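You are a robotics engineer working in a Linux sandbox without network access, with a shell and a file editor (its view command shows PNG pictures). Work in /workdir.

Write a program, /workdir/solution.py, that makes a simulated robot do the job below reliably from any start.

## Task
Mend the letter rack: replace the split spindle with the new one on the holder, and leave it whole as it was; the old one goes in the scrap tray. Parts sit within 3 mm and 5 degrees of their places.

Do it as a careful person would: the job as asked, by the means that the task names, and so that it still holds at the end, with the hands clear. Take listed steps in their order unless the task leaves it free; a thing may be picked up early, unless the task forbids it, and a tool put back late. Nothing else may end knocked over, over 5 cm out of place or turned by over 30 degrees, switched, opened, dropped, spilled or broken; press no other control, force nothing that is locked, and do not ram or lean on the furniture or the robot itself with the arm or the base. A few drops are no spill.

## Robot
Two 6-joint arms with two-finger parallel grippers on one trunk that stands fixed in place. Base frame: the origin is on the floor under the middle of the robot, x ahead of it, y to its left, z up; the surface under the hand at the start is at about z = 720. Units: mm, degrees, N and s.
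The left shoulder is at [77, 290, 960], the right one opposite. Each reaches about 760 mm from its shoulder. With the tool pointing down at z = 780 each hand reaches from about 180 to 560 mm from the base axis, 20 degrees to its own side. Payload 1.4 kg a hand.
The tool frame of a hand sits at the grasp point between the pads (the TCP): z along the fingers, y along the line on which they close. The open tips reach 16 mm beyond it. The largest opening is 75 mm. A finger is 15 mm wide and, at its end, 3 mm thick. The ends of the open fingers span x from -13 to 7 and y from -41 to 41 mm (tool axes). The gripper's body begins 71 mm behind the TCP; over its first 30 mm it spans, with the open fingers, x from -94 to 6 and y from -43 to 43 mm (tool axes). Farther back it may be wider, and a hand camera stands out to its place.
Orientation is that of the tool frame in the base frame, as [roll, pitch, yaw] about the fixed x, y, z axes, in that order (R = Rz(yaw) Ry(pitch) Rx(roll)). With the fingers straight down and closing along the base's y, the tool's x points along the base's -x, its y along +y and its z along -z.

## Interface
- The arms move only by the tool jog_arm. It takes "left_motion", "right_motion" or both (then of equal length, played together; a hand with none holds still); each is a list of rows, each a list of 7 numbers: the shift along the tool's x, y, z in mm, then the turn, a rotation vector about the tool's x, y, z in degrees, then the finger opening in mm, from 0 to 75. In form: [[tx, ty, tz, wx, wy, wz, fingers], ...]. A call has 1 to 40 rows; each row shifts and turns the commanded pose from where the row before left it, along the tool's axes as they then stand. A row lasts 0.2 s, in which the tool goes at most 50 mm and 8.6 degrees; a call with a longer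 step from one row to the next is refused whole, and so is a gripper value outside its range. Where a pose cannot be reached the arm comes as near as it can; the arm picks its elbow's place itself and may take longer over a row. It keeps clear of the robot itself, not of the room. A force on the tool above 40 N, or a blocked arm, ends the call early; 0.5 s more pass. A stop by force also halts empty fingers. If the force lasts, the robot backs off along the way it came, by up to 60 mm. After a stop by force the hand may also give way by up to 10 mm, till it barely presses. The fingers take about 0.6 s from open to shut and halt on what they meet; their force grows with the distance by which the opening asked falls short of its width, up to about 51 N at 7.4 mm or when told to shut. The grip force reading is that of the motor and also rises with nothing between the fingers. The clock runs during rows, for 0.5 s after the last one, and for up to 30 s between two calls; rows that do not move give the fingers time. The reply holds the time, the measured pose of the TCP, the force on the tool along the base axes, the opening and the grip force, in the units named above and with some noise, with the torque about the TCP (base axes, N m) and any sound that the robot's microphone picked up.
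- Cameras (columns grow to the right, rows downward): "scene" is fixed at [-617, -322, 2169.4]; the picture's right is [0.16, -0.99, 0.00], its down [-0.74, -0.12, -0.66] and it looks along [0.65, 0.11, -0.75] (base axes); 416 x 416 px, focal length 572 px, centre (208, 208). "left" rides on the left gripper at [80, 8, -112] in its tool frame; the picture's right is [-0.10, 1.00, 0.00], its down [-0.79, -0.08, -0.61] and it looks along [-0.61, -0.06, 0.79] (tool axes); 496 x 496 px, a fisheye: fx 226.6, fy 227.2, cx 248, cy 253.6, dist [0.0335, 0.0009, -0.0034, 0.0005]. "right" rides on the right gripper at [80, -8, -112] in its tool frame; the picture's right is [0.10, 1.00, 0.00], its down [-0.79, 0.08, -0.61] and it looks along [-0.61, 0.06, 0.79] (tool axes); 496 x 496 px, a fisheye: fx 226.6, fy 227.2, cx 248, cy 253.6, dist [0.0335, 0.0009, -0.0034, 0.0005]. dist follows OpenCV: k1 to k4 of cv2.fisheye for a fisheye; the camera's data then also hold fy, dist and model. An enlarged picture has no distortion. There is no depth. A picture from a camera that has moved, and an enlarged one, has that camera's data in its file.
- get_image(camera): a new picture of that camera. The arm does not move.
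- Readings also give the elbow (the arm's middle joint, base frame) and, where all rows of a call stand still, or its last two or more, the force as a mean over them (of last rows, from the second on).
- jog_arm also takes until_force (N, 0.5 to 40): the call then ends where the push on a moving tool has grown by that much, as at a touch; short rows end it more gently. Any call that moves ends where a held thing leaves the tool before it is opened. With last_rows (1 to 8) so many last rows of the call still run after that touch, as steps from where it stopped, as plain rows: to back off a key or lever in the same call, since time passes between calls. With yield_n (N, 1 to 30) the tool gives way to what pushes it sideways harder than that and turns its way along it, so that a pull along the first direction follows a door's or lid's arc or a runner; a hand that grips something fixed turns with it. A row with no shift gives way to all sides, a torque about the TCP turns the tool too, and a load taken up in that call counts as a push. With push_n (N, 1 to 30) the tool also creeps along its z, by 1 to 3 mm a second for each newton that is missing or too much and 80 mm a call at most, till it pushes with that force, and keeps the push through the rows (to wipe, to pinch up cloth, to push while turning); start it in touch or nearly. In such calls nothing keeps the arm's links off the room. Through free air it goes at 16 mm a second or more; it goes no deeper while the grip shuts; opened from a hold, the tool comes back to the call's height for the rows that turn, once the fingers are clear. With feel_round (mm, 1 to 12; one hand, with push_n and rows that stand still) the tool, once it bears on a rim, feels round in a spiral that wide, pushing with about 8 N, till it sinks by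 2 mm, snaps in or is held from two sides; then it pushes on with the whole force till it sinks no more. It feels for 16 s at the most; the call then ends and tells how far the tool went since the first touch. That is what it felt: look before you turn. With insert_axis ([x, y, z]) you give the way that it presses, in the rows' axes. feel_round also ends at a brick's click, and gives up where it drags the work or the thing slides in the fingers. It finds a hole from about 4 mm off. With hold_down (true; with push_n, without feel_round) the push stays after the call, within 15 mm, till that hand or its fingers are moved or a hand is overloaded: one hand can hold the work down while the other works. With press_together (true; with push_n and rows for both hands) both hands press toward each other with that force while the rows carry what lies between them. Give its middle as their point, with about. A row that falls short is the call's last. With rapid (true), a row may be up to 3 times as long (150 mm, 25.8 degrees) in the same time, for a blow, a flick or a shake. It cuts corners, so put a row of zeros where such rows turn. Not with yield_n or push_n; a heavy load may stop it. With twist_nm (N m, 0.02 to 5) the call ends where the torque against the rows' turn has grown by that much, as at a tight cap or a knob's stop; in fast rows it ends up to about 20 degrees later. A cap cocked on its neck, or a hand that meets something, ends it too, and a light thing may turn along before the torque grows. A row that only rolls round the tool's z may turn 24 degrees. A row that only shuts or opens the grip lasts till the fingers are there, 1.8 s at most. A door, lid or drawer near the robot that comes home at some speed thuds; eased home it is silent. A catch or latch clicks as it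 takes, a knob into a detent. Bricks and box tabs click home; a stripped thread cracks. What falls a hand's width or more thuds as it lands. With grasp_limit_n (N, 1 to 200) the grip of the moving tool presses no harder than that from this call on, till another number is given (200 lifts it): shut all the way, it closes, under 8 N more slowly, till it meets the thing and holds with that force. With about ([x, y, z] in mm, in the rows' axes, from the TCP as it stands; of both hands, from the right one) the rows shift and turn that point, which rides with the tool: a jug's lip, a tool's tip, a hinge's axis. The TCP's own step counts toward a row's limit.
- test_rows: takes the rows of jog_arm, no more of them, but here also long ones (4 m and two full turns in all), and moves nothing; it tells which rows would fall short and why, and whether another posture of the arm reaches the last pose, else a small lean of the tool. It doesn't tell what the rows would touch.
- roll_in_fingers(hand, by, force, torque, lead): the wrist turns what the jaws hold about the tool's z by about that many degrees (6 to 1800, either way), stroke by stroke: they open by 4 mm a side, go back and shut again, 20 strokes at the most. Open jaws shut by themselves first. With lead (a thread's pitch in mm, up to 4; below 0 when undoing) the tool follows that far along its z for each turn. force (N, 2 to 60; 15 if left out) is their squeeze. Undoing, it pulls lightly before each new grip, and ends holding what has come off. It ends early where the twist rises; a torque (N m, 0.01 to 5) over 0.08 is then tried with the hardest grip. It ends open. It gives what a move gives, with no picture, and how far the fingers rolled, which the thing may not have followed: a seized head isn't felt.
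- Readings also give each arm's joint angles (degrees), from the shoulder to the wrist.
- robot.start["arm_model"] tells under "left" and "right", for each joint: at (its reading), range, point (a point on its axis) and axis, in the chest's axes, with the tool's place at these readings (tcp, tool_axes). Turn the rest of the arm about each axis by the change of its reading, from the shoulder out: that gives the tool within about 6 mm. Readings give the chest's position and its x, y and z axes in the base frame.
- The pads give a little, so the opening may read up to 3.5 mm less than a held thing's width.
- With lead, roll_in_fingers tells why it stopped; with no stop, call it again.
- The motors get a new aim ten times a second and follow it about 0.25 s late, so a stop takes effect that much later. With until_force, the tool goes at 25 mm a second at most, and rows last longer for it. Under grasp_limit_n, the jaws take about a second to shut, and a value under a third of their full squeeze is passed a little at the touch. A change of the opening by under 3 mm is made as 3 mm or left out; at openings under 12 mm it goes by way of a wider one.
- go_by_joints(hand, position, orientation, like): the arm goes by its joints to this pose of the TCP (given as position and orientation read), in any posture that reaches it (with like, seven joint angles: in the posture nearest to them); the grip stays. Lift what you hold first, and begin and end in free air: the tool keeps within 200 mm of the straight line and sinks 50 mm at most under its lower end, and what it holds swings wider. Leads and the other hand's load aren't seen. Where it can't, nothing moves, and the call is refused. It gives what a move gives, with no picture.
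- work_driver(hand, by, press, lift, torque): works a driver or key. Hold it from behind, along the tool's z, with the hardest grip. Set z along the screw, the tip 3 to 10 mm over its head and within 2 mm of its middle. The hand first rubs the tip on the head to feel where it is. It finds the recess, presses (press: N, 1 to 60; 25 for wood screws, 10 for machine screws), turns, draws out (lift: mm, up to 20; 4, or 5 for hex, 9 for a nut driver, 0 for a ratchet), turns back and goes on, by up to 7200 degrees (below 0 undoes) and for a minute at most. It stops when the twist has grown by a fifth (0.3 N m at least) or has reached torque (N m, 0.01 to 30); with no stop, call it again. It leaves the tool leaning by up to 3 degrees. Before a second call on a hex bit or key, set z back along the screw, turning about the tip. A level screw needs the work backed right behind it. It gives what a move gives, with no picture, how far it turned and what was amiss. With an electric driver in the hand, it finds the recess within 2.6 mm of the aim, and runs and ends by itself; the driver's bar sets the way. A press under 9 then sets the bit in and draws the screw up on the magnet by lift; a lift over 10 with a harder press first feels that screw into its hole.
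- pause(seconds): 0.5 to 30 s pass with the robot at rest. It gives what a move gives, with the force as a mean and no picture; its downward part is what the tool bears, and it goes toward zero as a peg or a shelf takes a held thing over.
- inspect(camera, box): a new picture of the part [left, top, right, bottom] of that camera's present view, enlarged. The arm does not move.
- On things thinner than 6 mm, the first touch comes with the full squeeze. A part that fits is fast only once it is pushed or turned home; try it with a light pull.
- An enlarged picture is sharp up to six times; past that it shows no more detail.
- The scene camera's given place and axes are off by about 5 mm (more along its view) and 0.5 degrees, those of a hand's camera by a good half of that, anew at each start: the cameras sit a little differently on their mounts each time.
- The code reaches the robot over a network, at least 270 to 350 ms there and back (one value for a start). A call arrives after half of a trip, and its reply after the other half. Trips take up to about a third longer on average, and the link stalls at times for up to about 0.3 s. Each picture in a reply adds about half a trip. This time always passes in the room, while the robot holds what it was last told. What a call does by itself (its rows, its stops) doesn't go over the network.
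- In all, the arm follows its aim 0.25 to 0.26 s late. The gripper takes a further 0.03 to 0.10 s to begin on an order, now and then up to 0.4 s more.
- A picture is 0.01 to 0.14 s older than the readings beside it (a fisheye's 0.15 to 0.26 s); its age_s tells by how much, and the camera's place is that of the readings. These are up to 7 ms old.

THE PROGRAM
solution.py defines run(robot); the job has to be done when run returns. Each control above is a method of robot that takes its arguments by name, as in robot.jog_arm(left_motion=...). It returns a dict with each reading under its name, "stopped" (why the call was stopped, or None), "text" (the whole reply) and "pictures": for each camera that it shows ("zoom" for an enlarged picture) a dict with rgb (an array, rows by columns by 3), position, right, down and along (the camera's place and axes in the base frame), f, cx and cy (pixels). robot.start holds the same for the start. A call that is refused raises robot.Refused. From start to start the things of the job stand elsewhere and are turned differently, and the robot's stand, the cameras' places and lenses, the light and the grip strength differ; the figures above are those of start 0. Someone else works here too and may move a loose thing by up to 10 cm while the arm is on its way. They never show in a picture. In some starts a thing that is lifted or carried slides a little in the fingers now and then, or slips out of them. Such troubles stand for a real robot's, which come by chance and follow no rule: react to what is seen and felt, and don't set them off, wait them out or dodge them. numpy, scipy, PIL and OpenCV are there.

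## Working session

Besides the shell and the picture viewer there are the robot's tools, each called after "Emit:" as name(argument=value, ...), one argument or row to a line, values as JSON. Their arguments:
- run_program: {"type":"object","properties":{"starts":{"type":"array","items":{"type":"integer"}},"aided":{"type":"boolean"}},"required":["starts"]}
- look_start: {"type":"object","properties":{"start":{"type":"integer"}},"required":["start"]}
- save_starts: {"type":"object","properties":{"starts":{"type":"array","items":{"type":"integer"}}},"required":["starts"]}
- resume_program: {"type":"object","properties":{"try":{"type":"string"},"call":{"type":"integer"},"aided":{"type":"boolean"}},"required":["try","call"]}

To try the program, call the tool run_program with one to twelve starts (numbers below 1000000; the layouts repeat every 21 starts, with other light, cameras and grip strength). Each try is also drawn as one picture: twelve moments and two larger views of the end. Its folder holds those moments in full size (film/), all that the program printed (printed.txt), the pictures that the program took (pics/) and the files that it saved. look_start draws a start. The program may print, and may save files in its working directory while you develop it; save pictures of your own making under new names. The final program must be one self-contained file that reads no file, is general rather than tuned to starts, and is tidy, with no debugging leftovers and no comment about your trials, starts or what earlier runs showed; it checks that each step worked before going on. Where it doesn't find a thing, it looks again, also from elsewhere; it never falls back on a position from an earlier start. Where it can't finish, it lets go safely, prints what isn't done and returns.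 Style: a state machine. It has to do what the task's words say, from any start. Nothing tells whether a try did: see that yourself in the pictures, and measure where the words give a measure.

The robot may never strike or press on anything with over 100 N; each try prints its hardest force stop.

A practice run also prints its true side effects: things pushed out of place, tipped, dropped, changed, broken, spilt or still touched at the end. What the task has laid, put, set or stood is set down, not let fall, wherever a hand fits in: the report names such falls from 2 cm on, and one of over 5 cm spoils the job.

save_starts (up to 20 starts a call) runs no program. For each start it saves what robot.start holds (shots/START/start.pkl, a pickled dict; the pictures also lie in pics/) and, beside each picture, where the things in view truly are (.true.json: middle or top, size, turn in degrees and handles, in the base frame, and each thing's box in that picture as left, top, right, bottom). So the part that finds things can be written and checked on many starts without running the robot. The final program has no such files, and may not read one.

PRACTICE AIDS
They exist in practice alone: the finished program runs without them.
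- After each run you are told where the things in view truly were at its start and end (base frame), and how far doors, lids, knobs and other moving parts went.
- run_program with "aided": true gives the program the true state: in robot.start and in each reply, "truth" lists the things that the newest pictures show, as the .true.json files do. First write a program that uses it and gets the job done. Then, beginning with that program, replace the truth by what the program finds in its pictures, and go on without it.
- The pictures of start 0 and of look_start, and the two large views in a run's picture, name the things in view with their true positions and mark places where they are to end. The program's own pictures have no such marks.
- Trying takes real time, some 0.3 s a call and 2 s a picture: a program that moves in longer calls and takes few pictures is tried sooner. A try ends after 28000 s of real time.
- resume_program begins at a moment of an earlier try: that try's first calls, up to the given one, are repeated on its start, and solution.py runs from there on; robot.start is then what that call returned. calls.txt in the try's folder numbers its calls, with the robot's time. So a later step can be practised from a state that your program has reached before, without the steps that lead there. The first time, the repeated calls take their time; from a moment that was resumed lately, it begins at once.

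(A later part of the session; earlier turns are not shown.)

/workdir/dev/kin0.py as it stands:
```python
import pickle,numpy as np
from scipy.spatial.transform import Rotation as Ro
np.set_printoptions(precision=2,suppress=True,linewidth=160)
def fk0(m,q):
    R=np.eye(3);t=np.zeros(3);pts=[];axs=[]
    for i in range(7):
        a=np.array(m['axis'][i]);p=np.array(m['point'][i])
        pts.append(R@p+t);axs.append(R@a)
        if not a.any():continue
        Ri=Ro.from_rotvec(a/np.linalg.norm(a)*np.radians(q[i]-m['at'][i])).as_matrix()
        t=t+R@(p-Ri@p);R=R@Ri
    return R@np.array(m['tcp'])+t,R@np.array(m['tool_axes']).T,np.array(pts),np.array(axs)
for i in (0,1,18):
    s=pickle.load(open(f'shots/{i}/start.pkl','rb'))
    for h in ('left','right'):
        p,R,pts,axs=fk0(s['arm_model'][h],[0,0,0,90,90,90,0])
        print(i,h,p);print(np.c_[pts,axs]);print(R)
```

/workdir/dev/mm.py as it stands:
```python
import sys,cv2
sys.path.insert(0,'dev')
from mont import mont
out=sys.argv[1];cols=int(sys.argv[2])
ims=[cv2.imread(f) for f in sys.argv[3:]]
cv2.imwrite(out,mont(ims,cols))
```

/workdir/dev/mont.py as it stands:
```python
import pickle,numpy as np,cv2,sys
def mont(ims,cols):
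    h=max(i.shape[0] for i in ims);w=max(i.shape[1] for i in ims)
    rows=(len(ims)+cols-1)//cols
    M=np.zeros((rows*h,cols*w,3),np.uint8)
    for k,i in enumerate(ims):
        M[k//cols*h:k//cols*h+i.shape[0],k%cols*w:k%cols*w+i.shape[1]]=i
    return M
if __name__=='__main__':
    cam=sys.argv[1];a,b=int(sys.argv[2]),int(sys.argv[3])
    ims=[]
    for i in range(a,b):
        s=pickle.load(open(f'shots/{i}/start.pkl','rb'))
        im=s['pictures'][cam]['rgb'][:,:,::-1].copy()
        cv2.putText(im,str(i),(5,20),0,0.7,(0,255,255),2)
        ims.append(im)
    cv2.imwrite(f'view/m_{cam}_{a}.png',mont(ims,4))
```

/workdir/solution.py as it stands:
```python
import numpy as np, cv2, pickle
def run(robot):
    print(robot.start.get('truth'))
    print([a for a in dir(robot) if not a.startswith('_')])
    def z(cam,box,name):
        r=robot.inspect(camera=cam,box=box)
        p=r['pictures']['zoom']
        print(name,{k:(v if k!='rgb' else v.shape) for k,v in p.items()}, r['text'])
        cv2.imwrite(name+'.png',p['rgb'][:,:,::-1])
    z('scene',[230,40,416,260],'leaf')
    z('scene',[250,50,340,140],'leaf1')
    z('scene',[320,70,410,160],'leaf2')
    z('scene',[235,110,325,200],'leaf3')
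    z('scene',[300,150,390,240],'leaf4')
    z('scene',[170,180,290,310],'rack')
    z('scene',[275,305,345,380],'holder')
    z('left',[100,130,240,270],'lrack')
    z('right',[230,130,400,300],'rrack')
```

```bash
cd /workdir; cat > dev/base0.py <<'E'
import numpy as np, cv2, pickle, time
from scipy.spatial.transform import Rotation as Ro
np.set_printoptions(precision=2,suppress=True,linewidth=170)

def rot(v):
    return Ro.from_rotvec(np.radians(np.asarray(v,float))).as_matrix()
def rvec(R):
    return np.degrees(Ro.from_matrix(R).as_rotvec())
def pose(R=None,p=(0,0,0)):
    T=np.eye(4)
    if R is not None:T[:3,:3]=R
    T[:3,3]=p
    return T
def inv(T):
    return pose(T[:3,:3].T,-T[:3,:3].T@T[:3,3])
def tool_rot(az,tilt,roll=0.):
    "az: heading of tool -x; tilt: fingers lean towards heading"
    return rot([0,0,az])@rot([0,-tilt,0])@np.diag([-1.,1,-1])@rot([0,0,roll])
SIDE={'left':1,'right':-1}
def ik(h,T):
    s=SIDE[h];R=T[...,:3,:3];p=T[...,:3,3]
    w=p+R@np.array([-44.,0,-166.3])-np.array([60,300*s,960.])
    az=np.arctan2(w[...,1],w[...,0]);c,sn=np.cos(az),np.sin(az)
    z=R[...,:,2];zr=z[...,0]*c+z[...,1]*sn;zl=-z[...,0]*sn+z[...,1]*c;zu=z[...,2]
    pitch=np.arctan2(zr,-zu)
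    lat=np.arcsin(np.clip(zl,-1,1))
    r=np.hypot(w[...,0],w[...,1])-20-74*np.sin(pitch);u=w[...,2]+74*np.cos(pitch)
    L1,L2=264.,np.hypot(245,60)
    ce=(r*r+u*u-L1*L1-L2*L2)/(2*L1*L2)
    e=np.arccos(np.clip(ce,-1,1))
    q1=np.arctan2(r,u)-np.arctan2(L2*np.sin(e),L1+L2*np.cos(e))
    q3=e+np.arctan2(60,245)
    q4=np.pi-pitch-q1-q3
    ax=np.stack([np.cos(pitch)*c,np.cos(pitch)*sn,np.sin(pitch)],-1)
    roll=np.arctan2((R[...,:,1]*ax).sum(-1),-(R[...,:,0]*ax).sum(-1))
    q=np.degrees(np.stack([-s*az,q1,0*q1,q3,q4,np.pi/2+s*lat,s*roll],-1))
    return q,np.hypot(r,u)-(L1+L2)
def read(r,h):
    return pose(Ro.from_euler('xyz',r[h+'_orientation'],degrees=True).as_matrix(),r[h+'_position'])
class Rob:
    def __init__(s,robot):
        s.r=robot;s.last=robot.start
        s.cmd={h:read(robot.start,h) for h in SIDE};s.gap={h:75. for h in SIDE}
    def rows(s,h,T,gap,mm=35,deg=7,n=None):
        A=s.cmd[h];rv=rvec(A[:3,:3].T@T[:3,:3]);d=T[:3,3]-A[:3,3]
        n=n or int(max(1,np.ceil(np.linalg.norm(d)/mm),np.ceil(np.linalg.norm(rv)/deg)))
        out=[]
        for i in range(n):
            Ri=A[:3,:3]@rot(rv*i/n)
            out.append([*map(float,Ri.T@d/n),*map(float,rv/n),float(gap)])
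        return out
    def go(s,h,T,gap=None,hold=0,mm=35,deg=7,say=True,**kw):
        if gap is not None:s.gap[h]=gap
        rows=s.rows(h,T,s.gap[h],mm,deg)+[[0,0,0,0,0,0,float(s.gap[h])]]*hold
        for i in range(0,len(rows),40):
            r=s.r.jog_arm(**{h+'_motion':rows[i:i+40]},**kw)
        s.cmd[h]=T.copy();s.last=r
        M=read(r,h)
        if say:print(h,'t',r['clock'],'cmd',T[:3,3],'err',M[:3,3]-T[:3,3],rvec(M[:3,:3]@T[:3,:3].T),'F',r[h+'_wrist_force'],'gap',r[h+'_finger_gap'],r[h+'_finger_force'],'stop',r['stopped'],list(r.get('pictures',{})))
        return r
def truth(robot,name):
    return [t for t in robot.start['truth'] if t['name']==name]
E
cat > dev/t_ik.py <<'E'
from base0 import *
from kin0 import fk0
s=pickle.load(open('shots/0/start.pkl','rb'))
for h in SIDE:
    for q in ([20,30,0,70,50,70,40],[-20,50,0,40,20,120,-70]):
        p,R,_,_=fk0(s['arm_model'][h],q)
        print(h,q,ik(h,pose(R,p+[0,0,960])))
E
python3 dev/t_ik.py | tail -4
```

```text
left [20, 30, 0, 70, 50, 70, 40] (array([ 20.  ,  29.98,   0.  ,  70.03,  49.99,  70.  , -40.  ]), np.float64(-60.96886757414262))
left [-20, 50, 0, 40, 20, 120, -70] (array([-20.  ,  49.95,   0.  ,  40.12,  19.93, 120.  ,  70.  ]), np.float64(-13.593862865989252))
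right [20, 30, 0, 70, 50, 70, 40] (array([ 20.01,  30.  ,   0.  ,  70.  ,  50.  ,  70.01, -40.01]), np.float64(-60.90808425473023))
right [-20, 50, 0, 40, 20, 120, -70] (array([-20.  ,  49.99,   0.  ,  40.02,  19.99, 120.01,  70.  ]), np.float64(-13.488163062188221))
```

```bash
cd /workdir; sed -i 's/np.pi\/2+s\*lat,s\*roll/np.pi\/2+s*lat,-s*roll/' dev/base0.py; cat > dev/e1.py <<'E'
def run(robot):
    b=Rob(robot)
    t=truth(robot,'split spindle')[0];c=np.array(t['centre']);yaw=t['yaw']
    K=pose(rot([0,0,yaw]),[c[0],c[1],720])
    log=[]
    def shot(h,box=None):
        r=robot.get_image(camera=h) if box is None else robot.inspect(camera=h,box=box)
        log.append((h,box,r,b.last));return r
    b.go('left',pose(tool_rot(0,0),[300,300,1000]))
    h='right'
    T=K@pose(tool_rot(90,0),[0,0,180])
    print(ik(h,T))
    r=b.go(h,T);print(r['text'])
    for i in range(3): b.go(h,T,hold=2)
    for d in ([1,0,0],[1,0,0],[1,0,0],[1,0,0],[-1,0,0],[-1,0,0],[-1,0,0],[-1,0,0],[0,1,0],[0,1,0],[0,1,0],[0,-1,0],[0,-1,0],[0,-1,0],[0,0,1],[0,0,1],[0,0,1],[0,0,-1],[0,0,-1],[0,0,-1]):
        T=pose(None,np.array(d)*1.5)@T
        b.go(h,T)
    shot(h);shot(h,[128,60,368,300])
    T=K@pose(tool_rot(90,0),[0,0,140]);b.go(h,T)
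    shot(h);shot(h,[128,100,368,340])
    T=K@pose(tool_rot(90,35),[0,-60,110]);print(ik(h,T));b.go(h,T)
    shot(h);shot(h,[128,100,368,340]);shot(h,[200,130,300,230])
    shot('scene');shot('left')
    pickle.dump(log,open('log.pkl','wb'))
E
cat dev/base0.py dev/e1.py > solution.py
```

```text
(no output)
```

Emit:
run_program(
  starts=[13],
  aided=true,
)

```text
start 13: the program ran to its end; ended at 38 s after 36 calls; force stops 0; side effects: none; picture: runs/005_start13/film.png
truly, at the start (base frame, mm): letter rack middle [455.0, 9.0, 772.0], turned -85.0 degrees; spindle middle [424.0, 43.0, 768.0], turned -85.0 degrees; spindle middle [622.0, -148.0, 772.0], turned -22.0 degrees; spindle middle [430.0, -30.0, 768.0], turned -85.0 degrees; top rail middle [427.0, 6.0, 804.0], turned -85.0 degrees; ball finial middle [421.0, 80.0, 823.0], turned -85.0 degrees; ball finial middle [434.0, -67.0, 823.0], turned -85.0 degrees; split spindle middle [427.0, 6.0, 768.0], turned -85.0 degrees; tray top [318.0, 205.0, 724.0], turned -45.0 degrees; scrap tray middle [318.0, 205.0, 731.0], turned -45.0 degrees; letter rack leaflet middle [581.0, 289.0, 853.0], turned -29.0 degrees; holder middle [622.0, -148.0, 731.0], turned -22.0 degrees
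truly, at the end (base frame, mm): letter rack middle [455.0, 9.0, 772.0], turned -85.0 degrees; spindle middle [424.0, 43.0, 768.0], turned -85.0 degrees; spindle middle [622.0, -148.0, 772.0], turned -22.0 degrees; spindle middle [430.0, -30.0, 768.0], turned -85.0 degrees; top rail middle [427.0, 6.0, 804.0], turned -85.0 degrees; ball finial middle [421.0, 80.0, 823.0], turned -85.0 degrees; ball finial middle [434.0, -67.0, 823.0], turned -85.0 degrees; split spindle middle [427.0, 6.0, 768.0], turned -85.0 degrees; tray top [318.0, 205.0, 724.0], turned -45.0 degrees; scrap tray middle [318.0, 205.0, 731.0], turned -45.0 degrees; holder middle [622.0, -148.0, 731.0], turned -22.0 degrees; letter rack leaflet middle [581.0, 289.0, 853.0], turned -29.0 degrees
3, 0.7, 0.5] gap 74.9 0.0 stop None []
right t 12.7 cmd [433.   6. 900.] err [-12.2 -12.2   5.3] [ 1.   -1.22 -0.69] F [-0.6, 0.3, 0.4] gap 74.9 0.1 stop None []
right t 13.8 cmd [431.5   6.  900. ] err [-13.  -13.    2.9] [ 0.56 -0.76 -0.6 ] F [3.1, 2.0, 0.6] gap 74.9 0.1 stop None []
right t 14.8 cmd [430.   6. 900.] err [-15.4 -15.4   0.9] [ 0.1   0.01 -0.6 ] F [4.3, 4.3, 1.4] gap 74.9 0.1 stop None []
right t 15.9 cmd [428.5   6.  900. ] err [-15.3 -15.9   1. ] [-0.01  0.1  -0.6 ] F [7.2, 4.6, 0.8] gap 74.9 0.1 stop None []
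right t 17.1 cmd [427.   6. 900.] err [-14.6 -15.8   1.2] [-0.  -0.  -0.6] F [5.6, 3.8, 0.5] gap 74.9 0.1 stop None []
right t 18.2 cmd [427.    7.5 900. ] err [-14.9 -15.4   2.6] [ 0.22 -0.18 -0.6 ] F [-1.4, -1.8, -0.4] gap 74.9 0.0 stop None []
right t 19.4 cmd [427.   9. 900.] err [-14.2 -16.1   1.9] [ 0.32 -0.27 -0.6 ] F [4.6, 3.3, 0.8] gap 74.9 0.1 stop None []
right t 20.5 cmd [427.   10.5 900. ] err [-13.7 -15.7   5.6] [ 0.66 -0.75 -0.6 ] F [-1.4, -2.5, 0.1] gap 74.9 0.1 stop None []
right t 21.5 cmd [427.   9. 900.] err [-13.5 -14.8   5.2] [ 0.56 -0.66 -0.6 ] F [1.7, 0.8, 0.4] gap 74.9 0.0 stop None []
right t 22.7 cmd [427.    7.5 900. ] err [-15.3 -15.7   0.4] [ 0.1   0.01 -0.7 ] F [2.3, 2.5, 0.6] gap 74.9 0.1 stop None []
right t 23.7 cmd [427.   6. 900.] err [-15.2 -14.9   1. ] [ 0.1   0.01 -0.7 ] F [1.8, 0.9, -0.3] gap 74.9 0.1 stop None []
right t 24.8 cmd [427.    6.  901.5] err [-15.5 -15.   -0.5] [ 0.1   0.01 -0.7 ] F [0.1, -0.8, 0.4] gap 74.9 0.0 stop None []
right t 25.8 cmd [427.   6. 903.] err [-15.9 -14.6  -0.6] [ 0.11 -0.09 -0.6 ] F [-1.2, 1.0, -1.4] gap 74.9 0.1 stop None []
right t 26.9 cmd [427.    6.  904.5] err [-14.6 -14.1   2.8] [ 0.44 -0.47 -0.7 ] F [-0.7, -0.7, -0.8] gap 74.9 0.1 stop None []
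right t 28.0 cmd [427.   6. 903.] err [-15.1 -15.1   2. ] [ 0.22 -0.18 -0.7 ] F [3.2, 2.6, 1.3] gap 74.9 0.1 stop None []
right t 29.0 cmd [427.    6.  901.5] err [-15.7 -15.7   0.9] [ 0.11 -0.09 -0.7 ] F [0.9, 0.8, 1.1] gap 74.9 0.0 stop None []
right t 30.1 cmd [427.   6. 900.] err [-16.2 -14.3   1.5] [ 0.21 -0.08 -0.6 ] F [3.9, 2.7, 1.0] gap 74.9 0.0 stop None []
right t 32.3 cmd [427.   6. 860.] err [-15.8 -14.3   1.9] [ 0.32 -0.27 -0.7 ] F [4.6, 3.7, 0.8] gap 74.9 0.1 stop None []
(array([ 49.99,  27.32,   0.  , 109.28,  17.06, 113.92,  39.31]), np.float64(-169.09959693247674))
right t 35.1 cmd [367.23   0.77 830.  ] err [-12.93 -13.77   1.4 ] [ 0.33  0.03 -0.37] F [2.5, 3.4, -1.7] gap 74.9 0.0 stop None []
```

```bash
cd /workdir; head -30 runs/005_start13/printed.txt; ls runs/005_start13/pics; python3 dev/mm.py view/a.png 3 $(ls runs/005_start13/pics/0[0-9][0-9]*.png | grep -v 000_)
```

```text
left t 1.7 cmd [ 300.  300. 1000.] err [ 1.  -0.6 -2.5] [0.3 0.1 0.1] F [2.6, -0.7, 1.0] gap 74.9 0.0 stop None []
(array([37.02, 69.97,  0.  , 13.76, 96.27, 90.  , 32.02]), np.float64(10.168975196128486))
right t 3.8 cmd [427.   6. 900.] err [-10.  -13.8   5.1] [ 0.65 -0.55 -0.6 ] F [-2.7, -2.6, -1.4] gap 74.9 0.0 stop None []
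clock: 3.8
left_position: [301.1, 299.4, 997.5]
left_orientation: [179.7, -0.1, -179.9]
left_wrist_force: [-0.4, 0.1, -0.2]
left_moment: [0.0, 0.0, 0.04]
left_finger_gap: 74.9
left_finger_force: 0.1
left_joint angles: [0.3, 3.0, 0.0, 97.6, 79.5, 90.3, 0.4]
left_elbow: [93.9, 300.0, 1224.1]
right_position: [417.0, -7.8, 905.1]
right_orientation: [179.4, 0.6, -175.6]
right_wrist_force: [-2.7, -2.6, -1.4]
right_moment: [-0.02, -0.05, -0.03]
right_finger_gap: 74.9
right_finger_force: 0.0
right_joint angles: [36.3, 59.7, 0.0, 32.0, 87.5, 89.9, 31.9]
right_elbow: [259.8, -153.0, 1092.9]
right hand out of reach, approached as far as the arm can: row 6 (row 6: joint 4 at its end (1 is at the shoulder); short by 19.0 mm and 1.0 degrees)
right joints allow a turn about the tool's z of: [80.0, 0.0]
chest position: [-0.1, 0.1, 960.1]
chest axes: [[1.0, 0.0, 0.0], [0.0, 1.0, 0.0], [0.0, 0.0, 1.0]]
right t 5.3 cmd [427.   6. 900.] err [ -9.8 -13.9   5.3] [ 0.66 -0.65 -0.6 ] F [-2.2, -1.1, -0.1] gap 74.9 0.0 stop None []
right t 6.7 cmd [427.   6. 900.] err [ -9.8 -13.8   5.3] [ 0.66 -0.65 -0.6 ] F [-1.1, -0.6, -0.7] gap 74.9 0.0 stop None []
right t 8.2 cmd [427.   6. 900.] err [ -9.8 -13.8   5.3] [ 0.66 -0.65 -0.6 ] F [-1.5, -1.9, 0.0] gap 74.9 0.1 stop None []
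right t 9.6 cmd [428.5   6.  900. ] err [-10.1 -13.9   3.8] [ 0.56 -0.66 -0.7 ] F [-2.3, -2.2, -0.4] gap 74.9 0.1 stop None []
right t 10.6 cmd [430.   6. 900.] err [-10.3 -12.2   5.1] [ 0.9  -1.13 -0.59] F [-1.7, -2.0, -1.0] gap 74.9 0.1 stop None []
right t 11.7 cmd [431.5   6.  900. ] err [-10.6 -12.2   5.4] [ 1.01 -1.32 -0.69] F [-0.3, 0.7, 0.5] gap 74.9 0.0 stop None []
000_left.json
000_left.png
000_right.json
000_right.png
000_scene.json
000_scene.png
031_right.json
031_right.png
032_zoom.json
032_zoom.png
035_right.json
035_right.png
036_zoom.json
036_zoom.png
038_right.json
038_right.png
039_zoom.json
039_zoom.png
040_zoom.json
040_zoom.png
041_scene.json
041_scene.png
042_left.json
042_left.png
```

View /workdir/view/a.png

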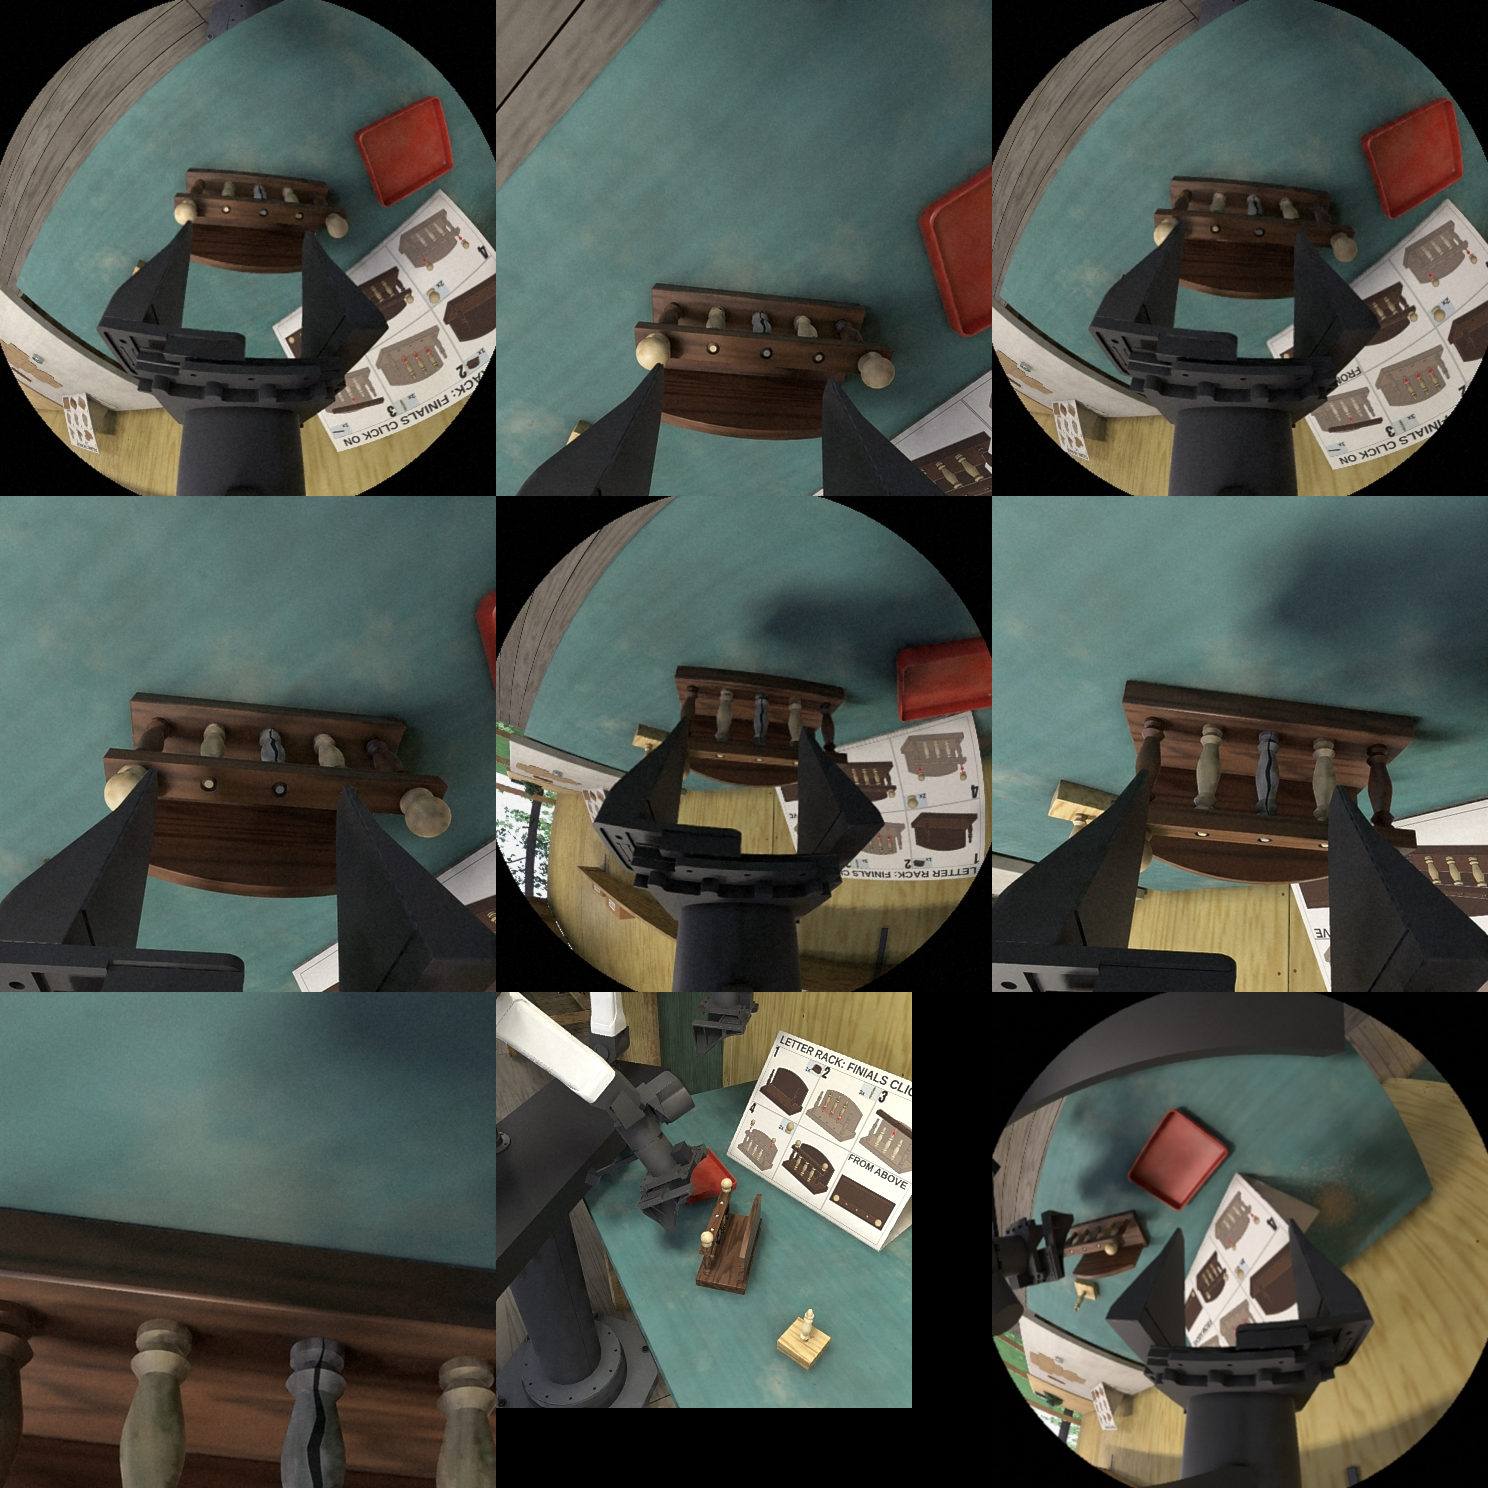

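```bash
cd /workdir; cat > dev/e2.py <<'E'
def run(robot):
    b=Rob(robot)
    log=[]
    def shot(h,box=None):
        r=robot.get_image(camera=h) if box is None else robot.inspect(camera=h,box=box)
        log.append((h,box,r,b.last));return r
    def sbox(p,half):
        c=robot.start['pictures']['scene'];d=np.array(p)-c['position'];z=d@c['along']
        u,v=c['cx']+c['f']*(d@c['right'])/z,c['cy']+c['f']*(d@c['down'])/z
        return [int(u-half),int(v-half),int(u+half),int(v+half)]
    h='right'
    T=pose(tool_rot(20,0),[480,-220,800]);print(ik(h,T))
    b.go(h,T);b.go(h,T,hold=2)
    def J(): print('    q',np.array(b.last[h+'_joint angles'])-ik(h,b.cmd[h])[0],b.last[h+'_moment'])
    for d in [[1,0,0]]*4+[[-1,0,0]]*4+[[0,1,0]]*4+[[0,-1,0]]*4+[[0,0,1]]*4+[[0,0,-1]]*4:
        T=pose(None,np.array(d)*1.)@T
        b.go(h,T);J()
    shot('scene',sbox([500,-220,850],55))
    b.go(h,T,gap=0,hold=4)
    shot('scene',sbox([500,-220,850],55))
    shot(h);shot(h,[198,180,298,280])
    for z in [750,742,738,734,730,726,722,718,714,710,718,726,734,742,760]:
        T[2,3]=z;r=b.go(h,T,hold=2,mm=10);J()
        if r['stopped']:print(r['text']);break
    T=pose(tool_rot(20,40),[520,-220,770]);print(ik(h,T))
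    b.go(h,T)
    for z in [745,738,732,726,720,714,708,700,690,680,700,720,740,760]:
        T[2,3]=z;r=b.go(h,T,hold=2,mm=10);J()
        if z in (745,690):shot('scene',sbox([490,-220,780],55))
        if r['stopped']:print(r['text']);break
    pickle.dump(log,open('log.pkl','wb'))
E
cat dev/base0.py dev/e2.py > solution.py
```

```text
(no output)
```

Emit:
run_program(
  starts=[12],
  aided=true,
)

```text
start 12: the program ran to its end; ended at 73 s after 58 calls; force stops 1, the hardest at 46 N; side effects: none; picture: runs/006_start12/film.png
truly, at the start (base frame, mm): letter rack middle [387.0, 1.0, 772.0], turned -116.0 degrees; spindle middle [378.0, 46.0, 768.0], turned -116.0 degrees; spindle middle [573.0, -110.0, 772.0], turned -62.0 degrees; spindle middle [345.0, -20.0, 768.0], turned -116.0 degrees; top rail middle [362.0, 13.0, 804.0], turned -116.0 degrees; ball finial middle [394.0, 80.0, 823.0], turned -116.0 degrees; ball finial middle [329.0, -54.0, 823.0], turned -116.0 degrees; split spindle middle [362.0, 13.0, 768.0], turned -116.0 degrees; tray top [312.0, 196.0, 724.0], turned 69.0 degrees; scrap tray middle [312.0, 196.0, 731.0], turned 69.0 degrees; letter rack leaflet middle [569.0, 350.0, 853.0], turned -61.0 degrees; holder middle [573.0, -110.0, 731.0], turned -62.0 degrees
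truly, at the end (base frame, mm): letter rack middle [387.0, 1.0, 772.0], turned -116.0 degrees; spindle middle [378.0, 46.0, 768.0], turned -116.0 degrees; spindle middle [573.0, -110.0, 772.0], turned -62.0 degrees; spindle middle [345.0, -20.0, 768.0], turned -116.0 degrees; top rail middle [362.0, 13.0, 804.0], turned -116.0 degrees; ball finial middle [394.0, 80.0, 823.0], turned -116.0 degrees; ball finial middle [329.0, -54.0, 823.0], turned -116.0 degrees; split spindle middle [362.0, 13.0, 768.0], turned -116.0 degrees; tray top [312.0, 196.0, 724.0], turned 69.0 degrees; holder middle [573.0, -110.0, 731.0], turned -62.0 degrees; scrap tray middle [312.0, 196.0, 731.0], turned 69.0 degrees; letter rack leaflet middle [569.0, 350.0, 853.0], turned -61.0 degrees
05] [-0.03, 0.01, -0.02]
right t 64.0 cmd [ 520. -220.  732.] err [0.6 0.1 5.9] [-0.11 -0.15 -0.03] F [-2.3, 0.1, 4.8] gap 0.0 40.0 stop None []
    q [ 0.1  -1.02  0.   -0.07  0.96  0.18  0.05] [-0.05, 0.02, 0.0]
right t 65.5 cmd [ 520. -220.  726.] err [ 0.6  0.2 11.4] [-0.11 -0.15 -0.03] F [-5.5, -1.6, 8.5] gap 0.0 40.1 stop None []
    q [ 0.1  -2.01  0.    0.03  1.86  0.18  0.05] [-0.05, 0.06, -0.01]
right t 67.0 cmd [ 520. -220.  720.] err [ 0.8  0.2 17.1] [ 0.03 -0.09  0.  ] F [-10.0, -1.7, 14.3] gap 0.0 40.4 stop None []
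    q [ 0.   -3.01  0.    0.15  2.73 -0.02  0.05] [-0.03, 0.08, -0.02]
right t 68.4 cmd [ 520. -220.  714.] err [ 0.7  0.5 22.6] [ 0.28 -0.11  0.19] F [-11.4, -2.3, 18.4] gap 0.0 40.2 stop None []
    q [ 0.   -4.02  0.    0.41  3.49 -0.32  0.05] [-0.03, 0.14, -0.02]
right t 69.9 cmd [ 520. -220.  708.] err [ 0.5  0.9 28.1] [ 0.43 -0.06  0.12] F [-15.4, -3.1, 23.3] gap 0.0 39.8 stop None []
    q [-0.1  -5.05  0.    0.6   4.32 -0.52  0.05] [-0.07, 0.14, 0.04]
right t 71.4 cmd [ 520. -220.  700.] err [ 0.6  1.4 35.4] [ 0.75 -0.05  0.28] F [-20.5, -4.1, 30.1] gap 0.0 39.7 stop None []
    q [-0.2  -6.46  0.    0.8   5.54 -0.82  0.15] [-0.01, 0.14, 0.04]
right t 72.5 cmd [ 520. -220.  690.] err [-1.7 -0.2 48.4] [1.35 0.8  0.28] F [1.2, 1.8, 1.0] gap 0.0 1.0 stop stopped in row 2 (right hand): the force on the tool passed its limit at 46 N (the readings are from after the stop); the commanded pose is now the measured one []
    q [-0.6  -9.08  0.    1.26  8.4  -1.72  0.25] [0.03, 0.03, -0.04]
clock: 72.5
left_position: [311.5, 119.9, 963.9]
left_orientation: [-179.7, 0.1, 179.9]
left_wrist_force: [-0.7, 0.9, -0.2]
left_moment: [0.03, 0.01, 0.02]
left_finger_gap: 75.0
left_finger_force: 0.0
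left_joint angles: [31.3, 16.1, 0.0, 89.8, 73.9, 89.8, 31.2]
left_elbow: [140.1, 252.0, 1214.1]
right_position: [518.3, -220.2, 738.4]
right_orientation: [178.0, 39.7, -161.0]
right_wrist_force: [1.2, 1.8, 1.0]
right_moment: [0.03, 0.03, -0.04]
right_finger_gap: 0.0
right_finger_force: 1.0
right_joint angles: [7.4, 42.5, 0.0, 114.7, -16.0, 80.6, -9.0]
right_elbow: [257.1, -274.0, 1154.9]
right joints allow a turn about the tool's z of: [130.0, -110.0]
chest position: [-0.2, 0.1, 960.1]
chest axes: [[1.0, 0.0001, 0.0], [-0.0001, 1.0, 0.0], [0.0, 0.0, 1.0]]
stops so far: 1, the hardest at 46 N
stopped in row 2 (right hand): the force on the tool passed its limit at 46 N (the readings are from after the stop); the commanded pose is now the measured one
```

```bash
cd /workdir; d=$(ls -d runs/* | tail -1); sed -e 's/right t//; s/stop None \[\]//' $d/printed.txt | paste - - | cut -c1-220 | head -5;  sed -e 's/right t//; s/stop None \[\]//; s/  */ /g' $d/printed.txt | awk '/^ q/{printf "%s\n",$0;next}{printf "%s",$0}'; python3 dev/mm.py view/a.png 3 $(ls $d/pics/0[0-9][0-9]*.png | grep -v 000_)
```

```text
(array([11.64, 53.13,  0.  , 68.67, 58.2 , 90.  , -8.36]), np.float64(-58.11169345647653))	 2.3 cmd [ 480. -220.  800.] err [-2.  -0.3  2.1] [ 0.03 -0.09 -0.2 ] F [-3.4, -0.6, 0.1] gap 75.0 0.0 
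 3.7 cmd [ 480. -220.  800.] err [-1.7 -0.4  1.9] [ 0.07 -0.19 -0.3 ] F [-1.4, 0.7, 0.5] gap 75.0 0.0 	 4.8 cmd [ 481. -220.  800.] err [-1.8  0.4  1.4] [ 0.1  -0.28 -0.2 ] F [-0.7, 0.5, -0.1] gap 75.0 0.0 
    q [ 0.08 -0.88  0.    1.19 -0.62  0.    0.28] [0.01, -0.01, -0.02]	 6.0 cmd [ 482. -220.  800.] err [-1.2  1.2  1.3] [ 0.1  -0.28 -0.1 ] F [-4.5, -1.7, 0.2] gap 75.0 0.0 
    q [ 0.11 -0.63  0.    0.87 -0.44  0.    0.31] [0.03, -0.02, -0.01]	 7.0 cmd [ 483. -220.  800.] err [0.  0.7 1.1] [ 0.04 -0.41 -0.2 ] F [-2.1, -0.2, -0.5] gap 75.0 0.1 
    q [ 0.03 -0.48  0.    0.64 -0.56  0.    0.23] [0.01, 0.0, 0.0]	 8.1 cmd [ 484. -220.  800.] err [-0.3  0.9  1.7] [ 0.04 -0.41 -0.2 ] F [-0.8, 0.2, -0.9] gap 75.0 0.1 
(array([11.64, 53.13, 0. , 68.67, 58.2 , 90. , -8.36]), np.float64(-58.11169345647653)) 2.3 cmd [ 480. -220. 800.] err [-2. -0.3 2.1] [ 0.03 -0.09 -0.2 ] F [-3.4, -0.6, 0.1] gap 75.0 0.0  3.7 cmd [ 480. -220. 800.] err [-1.7 -0.4 1.9] [ 0.07 -0.19 -0.3 ] F [-1.4, 0.7, 0.5] gap 75.0 0.0  4.8 cmd [ 481. -220. 800.] err [-1.8 0.4 1.4] [ 0.1 -0.28 -0.2 ] F [-0.7, 0.5, -0.1] gap 75.0 0.0  q [ 0.08 -0.88 0. 1.19 -0.62 0. 0.28] [0.01, -0.01, -0.02]
 6.0 cmd [ 482. -220. 800.] err [-1.2 1.2 1.3] [ 0.1 -0.28 -0.1 ] F [-4.5, -1.7, 0.2] gap 75.0 0.0  q [ 0.11 -0.63 0. 0.87 -0.44 0. 0.31] [0.03, -0.02, -0.01]
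 7.0 cmd [ 483. -220. 800.] err [0. 0.7 1.1] [ 0.04 -0.41 -0.2 ] F [-2.1, -0.2, -0.5] gap 75.0 0.1  q [ 0.03 -0.48 0. 0.64 -0.56 0. 0.23] [0.01, 0.0, 0.0]
 8.1 cmd [ 484. -220. 800.] err [-0.3 0.9 1.7] [ 0.04 -0.41 -0.2 ] F [-0.8, 0.2, -0.9] gap 75.0 0.1  q [ 0.16 -0.63 0. 0.82 -0.59 0. 0.36] [0.01, 0.02, 0.02]
 9.1 cmd [ 483. -220. 800.] err [1.2 0.3 1.8] [ 0.11 -0.6 -0.3 ] F [1.6, 1.2, -0.3] gap 75.0 0.1  q [ 0.03 -0.48 0. 0.34 -0.46 0. 0.23] [0.0, 0.02, -0.05]
 10.2 cmd [ 482. -220. 800.] err [-0.2 0.7 0.4] [ 0.07 -0.19 -0.2 ] F [1.4, 0.7, 0.0] gap 75.0 0.1  q [ 0.11 -0.23 0. 0.27 -0.24 0. 0.31] [0.01, 0.04, 0.02]
 11.3 cmd [ 481. -220. 800.] err [-0.1 0.8 -0.4] [-0. -0. -0.2] F [1.7, 0.1, 0.3] gap 75.0 0.0  q [ 0.08 0.02 0. -0.01 -0.02 0. 0.28] [0.0, -0.02, 0.0]
 12.3 cmd [ 480. -220. 800.] err [ 1. 0.3 -0.6] [-0. -0. -0.2] F [1.3, -0.5, 0.1] gap 75.0 0.1  q [-0.04 0.27 0. -0.47 0.2 0. 0.26] [0.02, 0.02, 0.0]
 13.4 cmd [ 480. -219. 800.] err [-1.2 -0.6 -2.6] [-0.1 0.28 -0.2 ] F [2.2, 0.3, 0.8] gap 75.0 0.2  q [-0.06 0.22 0. 0.22 -0.15 0. 0.14] [-0.04, -0.01, 0.02]
 14.4 cmd [ 480. -218. 800.] err [-1.4 -0.5 -2.5] [-0.1 0.28 -0.1 ] F [0.6, 0.1, -0.4] gap 75.0 0.1  q [-0.08 0.17 0. 0.32 -0.19 0. 0.12] [0.01, 0.02, 0.02]
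 15.5 cmd [ 480. -217. 800.] err [-1.6 -1. -2.6] [-0.1 0.28 -0.1 ] F [0.5, 1.0, -0.5] gap 75.0 0.0  q [-0.1 0.12 0. 0.42 -0.24 0. 0.1 ] [0.01, 0.02, 0.02]
 16.5 cmd [ 480. -216. 800.] err [-1.7 -1.6 -2.5] [-0.1 0.28 -0.1 ] F [-0.2, 0.6, -0.1] gap 75.0 0.1  q [-0.12 0.06 0. 0.52 -0.28 0. -0.02] [-0.01, 0.03, 0.01]
 17.6 cmd [ 480. -217. 800.] err [-1.5 -2.1 -2.6] [-0.1 0.28 -0.3 ] F [-1.8, 0.0, 0.7] gap 75.0 0.1  q [-0.3 0.12 0. 0.42 -0.24 0. 0. ] [0.03, -0.03, -0.04]
 18.7 cmd [ 480. -218. 800.] err [-1.3 -0.1 -2.5] [-0.1 0.28 -0.2 ] F [2.2, -0.7, -0.2] gap 75.0 0.1  q [ 0.02 0.17 0. 0.32 -0.19 0. 0.22] [-0.02, -0.01, -0.01]
 19.8 cmd [ 480. -219. 800.] err [-1.1 -0.1 -3.3] [-0.07 0.19 -0.3 ] F [0.8, 0.6, -0.2] gap 75.0 0.0  q [ 0.04 0.22 0. 0.32 -0.35 0. 0.24] [0.02, 0.01, -0.01]
 20.8 cmd [ 480. -220. 800.] err [-1.1 0.5 -3.1] [-0.07 0.19 -0.3 ] F [1.9, 0.1, 0.2] gap 75.0 0.0  q [ 0.06 0.27 0. 0.23 -0.3 0. 0.36] [-0.02, 0.03, -0.04]
 21.9 cmd [ 480. -220. 801.] err [-1.3 0.9 -4. ] [-0.1 0.28 -0.2 ] F [0.6, 0.7, -0.7] gap 75.0 0.0  q [ 0.16 0.35 0. 0.31 -0.37 0. 0.36] [-0.02, -0.02, -0.03]
 22.9 cmd [ 480. -220. 802.] err [-1.4 0.5 -4.4] [-0.1 0.28 -0.2 ] F [0.9, -0.2, 0.5] gap 75.0 0.0  q [ 0.06 0.34 0. 0.4 -0.53 0. 0.36] [-0.02, 0.02, -0.04]
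 24.0 cmd [ 480. -220. 803.] err [-2.3 0. -4.8] [-0.08 0.5 -0.3 ] F [-4.8, -0.3, -0.6] gap 75.0 0.0  q [ 0.06 0.42 0. 0.49 -0.4 0. 0.36] [0.03, -0.03, -0.03]
 25.1 cmd [ 480. -220. 804.] err [-2.4 0.5 -5.4] [-0.08 0.5 -0.2 ] F [0.7, -0.4, -0.3] gap 75.0 0.0  q [ 0.16 0.5 0. 0.58 -0.57 0. 0.36] [0.01, -0.03, 0.02]
 26.2 cmd [ 480. -220. 803.] err [-1.8 0.4 -4.2] [-0.04 0.41 -0.2 ] F [-2.0, -0.2, -0.3] gap 75.0 0.1  q [ 0.06 0.42 0. 0.39 -0.4 0. 0.26] [0.0, 0.0, 0.0]
 27.2 cmd [ 480. -220. 802.] err [-1.7 0.4 -3. ] [-0.04 0.41 -0.2 ] F [0.2, -0.6, -0.3] gap 75.0 0.0  q [ 0.06 0.24 0. 0.3 -0.23 0. 0.26] [0.02, 0.01, 0.0]
 28.3 cmd [ 480. -220. 801.] err [-1.5 0.3 -2.1] [-0.1 0.28 -0.2 ] F [-0.5, 0.0, 0.1] gap 75.0 0.0  q [ 0.06 0.15 0. 0.21 -0.07 0. 0.26] [0.02, -0.01, -0.01]
 29.3 cmd [ 480. -220. 800.] err [-1.2 0. -1.4] [-0.1 0.28 -0.2 ] F [-0.3, 0.0, -0.1] gap 75.0 0.1  q [-0.04 0.07 0. 0.13 -0. 0. 0.26] [0.02, -0.01, -0.02]
 32.1 cmd [ 480. -220. 800.] err [-0.3 0. -1.3] [-0.03 0.09 -0.1 ] F [-1.0, -0.6, -0.3] gap 0.0 40.1  35.9 cmd [ 480. -220. 750.] err [0.9 0.4 3. ] [ 0.01 -0.32 -0.1 ] F [-0.3, 0.0, 0.6] gap 0.0 39.3  q [ 0.06 -0.39 0. 0.07 0.12 0. 0.06] [-0.06, 0.0, 0.02]
 37.4 cmd [ 480. -220. 742.] err [0.8 0.2 2.3] [ 0.01 -0.32 -0.1 ] F [0.9, 0.1, -1.1] gap 0.0 40.5  q [ 0.06 -0.4 0. 0.16 -0.06 0. 0.06] [0.02, -0.01, -0.02]
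 38.8 cmd [ 480. -220. 738.] err [-0.2 0.2 1.2] [-0. -0. -0.1] F [-1.0, 0.4, 0.9] gap 0.0 40.1  q [ 0.06 -0.17 0. -0.03 0.19 0. 0.06] [-0.03, 0.01, -0.01]
 40.3 cmd [ 480. -220. 734.] err [0.6 0.3 2.5] [ 0.03 -0.09 -0.1 ] F [0.5, -0.7, 0.7] gap 0.0 39.9  q [ 0.06 -0.24 0. -0.09 0.24 0. 0.06] [0.01, 0.01, 0.01]
 41.8 cmd [ 480. -220. 730.] err [0.7 0.2 6.1] [ 0.03 -0.09 -0.1 ] F [-1.4, -0.1, 2.1] gap 0.0 40.1  q [-0.04 -0.73 0. -0.14 0.67 0. 0.06] [0.01, -0.06, -0.01]
 43.2 cmd [ 480. -220. 726.] err [0.6 0.7 9.7] [ 0.03 -0.09 0. ] F [-2.7, -0.6, 3.6] gap 0.0 39.6  q [ 0.06 -1.12 0. -0.18 1.19 0. 0.16] [0.03, -0.01, 0.04]
 44.7 cmd [ 480. -220. 722.] err [ 0.7 0.2 13.5] [ 0.03 -0.09 -0.1 ] F [-2.7, 0.5, 4.7] gap 0.0 40.3  q [-0.04 -1.62 0. -0.19 1.71 0. 0.06] [0.05, -0.02, -0.02]
 46.2 cmd [ 480. -220. 718.] err [ 0.7 0.2 17.3] [ 0.03 -0.09 -0.1 ] F [-1.3, -0.1, 6.3] gap 0.0 40.4  q [-0.04 -2.13 0. -0.19 2.22 0. 0.06] [0.01, -0.04, 0.01]
 47.6 cmd [ 480. -220. 714.] err [ 0.8 0.2 21. ] [ 0.03 -0.09 -0.1 ] F [-2.8, -0.4, 7.3] gap 0.0 40.1  q [ 0.06 -2.54 0. -0.28 2.72 0. 0.06] [0.04, -0.05, 0.0]
 49.1 cmd [ 480. -220. 710.] err [ 0.8 0.1 24.8] [ 0.03 -0.09 -0.1 ] F [-3.3, 0.3, 9.5] gap 0.0 40.1  q [-0.04 -3.06 0. -0.25 3.21 0. 0.06] [0.05, -0.08, 0.0]
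 50.6 cmd [ 480. -220. 718.] err [ 0.8 0.1 17.3] [ 0.03 -0.09 -0.1 ] F [-2.6, -0.3, 5.1] gap 0.0 40.4  q [-0.04 -2.03 0. -0.29 2.22 0. 0.06] [0.07, 0.0, -0.01]
 52.1 cmd [ 480. -220. 726.] err [0.7 0.5 9.7] [ 0.03 -0.09 -0.1 ] F [-2.9, -0.1, 3.3] gap 0.0 40.3  q [ 0.06 -1.12 0. -0.28 1.29 0. 0.06] [0.03, 0.0, -0.03]
 53.5 cmd [ 480. -220. 734.] err [0.5 0.7 2.2] [0. 0. 0.] F [-0.2, 0.7, 0.5] gap 0.0 40.1  q [ 0.06 -0.14 0. -0.19 0.34 0. 0.06] [-0.03, 0.0, 0.02]
 55.0 cmd [ 480. -220. 742.] err [-1.6 0.6 -4.7] [-0.14 0.38 0. ] F [0.6, 0.1, -0.7] gap 0.0 40.2  q [ 0.06 0.6 0. -0.04 -0.16 0. 0.16] [0.02, 0.0, -0.02]
 56.6 cmd [ 480. -220. 760.] err [-1.8 0.2 -3.1] [-0.07 0.19 0. ] F [0.2, -0.2, -0.9] gap 0.0 39.6  q [ 0.06 0.2 0. 0.53 -0.43 0. 0.06] [0.03, -0.01, 0.02]
(array([ 8. , 37.15, 0. , 114.64, -11.17, 82.32, -9.25]), np.float64(-187.32431780049325)) 58.7 cmd [ 520. -220. 770.] err [-0.4 0.8 -3. ] [-0.24 0.44 0.04] F [2.1, 0.5, -0.5] gap 0.0 39.5  60.6 cmd [ 520. -220. 745.] err [0.4 0.4 2.1] [-0.18 0.04 -0.03] F [-0.1, -0.5, 0.4] gap 0.0 39.9  q [ 0.1 -0.3 0. -0.17 0.45 0.18 0.05] [0.0, -0.04, 0.0]
 62.6 cmd [ 520. -220. 738.] err [0.8 0.5 2.6] [-0.11 -0.15 -0.03] F [1.0, -0.5, 0.8] gap 0.0 40.4  q [ 0.1 -0.34 0. -0.13 0.35 0.18 0.05] [-0.03, 0.01, -0.02]
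 64.0 cmd [ 520. -220. 732.] err [0.6 0.1 5.9] [-0.11 -0.15 -0.03] F [-2.3, 0.1, 4.8] gap 0.0 40.0  q [ 0.1 -1.02 0. -0.07 0.96 0.18 0.05] [-0.05, 0.02, 0.0]
 65.5 cmd [ 520. -220. 726.] err [ 0.6 0.2 11.4] [-0.11 -0.15 -0.03] F [-5.5, -1.6, 8.5] gap 0.0 40.1  q [ 0.1 -2.01 0. 0.03 1.86 0.18 0.05] [-0.05, 0.06, -0.01]
 67.0 cmd [ 520. -220. 720.] err [ 0.8 0.2 17.1] [ 0.03 -0.09 0. ] F [-10.0, -1.7, 14.3] gap 0.0 40.4  q [ 0. -3.01 0. 0.15 2.73 -0.02 0.05] [-0.03, 0.08, -0.02]
 68.4 cmd [ 520. -220. 714.] err [ 0.7 0.5 22.6] [ 0.28 -0.11 0.19] F [-11.4, -2.3, 18.4] gap 0.0 40.2  q [ 0. -4.02 0. 0.41 3.49 -0.32 0.05] [-0.03, 0.14, -0.02]
 69.9 cmd [ 520. -220. 708.] err [ 0.5 0.9 28.1] [ 0.43 -0.06 0.12] F [-15.4, -3.1, 23.3] gap 0.0 39.8  q [-0.1 -5.05 0. 0.6 4.32 -0.52 0.05] [-0.07, 0.14, 0.04]
 71.4 cmd [ 520. -220. 700.] err [ 0.6 1.4 35.4] [ 0.75 -0.05 0.28] F [-20.5, -4.1, 30.1] gap 0.0 39.7  q [-0.2 -6.46 0. 0.8 5.54 -0.82 0.15] [-0.01, 0.14, 0.04]
 72.5 cmd [ 520. -220. 690.] err [-1.7 -0.2 48.4] [1.35 0.8 0.28] F [1.2, 1.8, 1.0] gap 0.0 1.0 stop stopped in row 2 (right hand): the force on the tool passed its limit at 46 N (the readings are from after the stop); the commanded pose is now the measured one [] q [-0.6 -9.08 0. 1.26 8.4 -1.72 0.25] [0.03, 0.03, -0.04]
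clock: 72.5left_position: [311.5, 119.9, 963.9]left_orientation: [-179.7, 0.1, 179.9]left_wrist_force: [-0.7, 0.9, -0.2]left_moment: [0.03, 0.01, 0.02]left_finger_gap: 75.0left_finger_force: 0.0left_joint angles: [31.3, 16.1, 0.0, 89.8, 73.9, 89.8, 31.2]left_elbow: [140.1, 252.0, 1214.1]right_position: [518.3, -220.2, 738.4]right_orientation: [178.0, 39.7, -161.0]right_wrist_force: [1.2, 1.8, 1.0]right_moment: [0.03, 0.03, -0.04]right_finger_gap: 0.0right_finger_force: 1.0right_joint angles: [7.4, 42.5, 0.0, 114.7, -16.0, 80.6, -9.0]right_elbow: [257.1, -274.0, 1154.9]right joints allow a turn about the tool's z of: [130.0, -110.0]chest position: [-0.2, 0.1, 960.1]chest axes: [[1.0, 0.0001, 0.0], [-0.0001, 1.0, 0.0], [0.0, 0.0, 1.0]]stops so far: 1, the hardest at 46 Nstopped in row 2 (right hand): the force on the tool passed its limit at 46 N (the readings are from after the stop); the commanded pose is now the measured one
```

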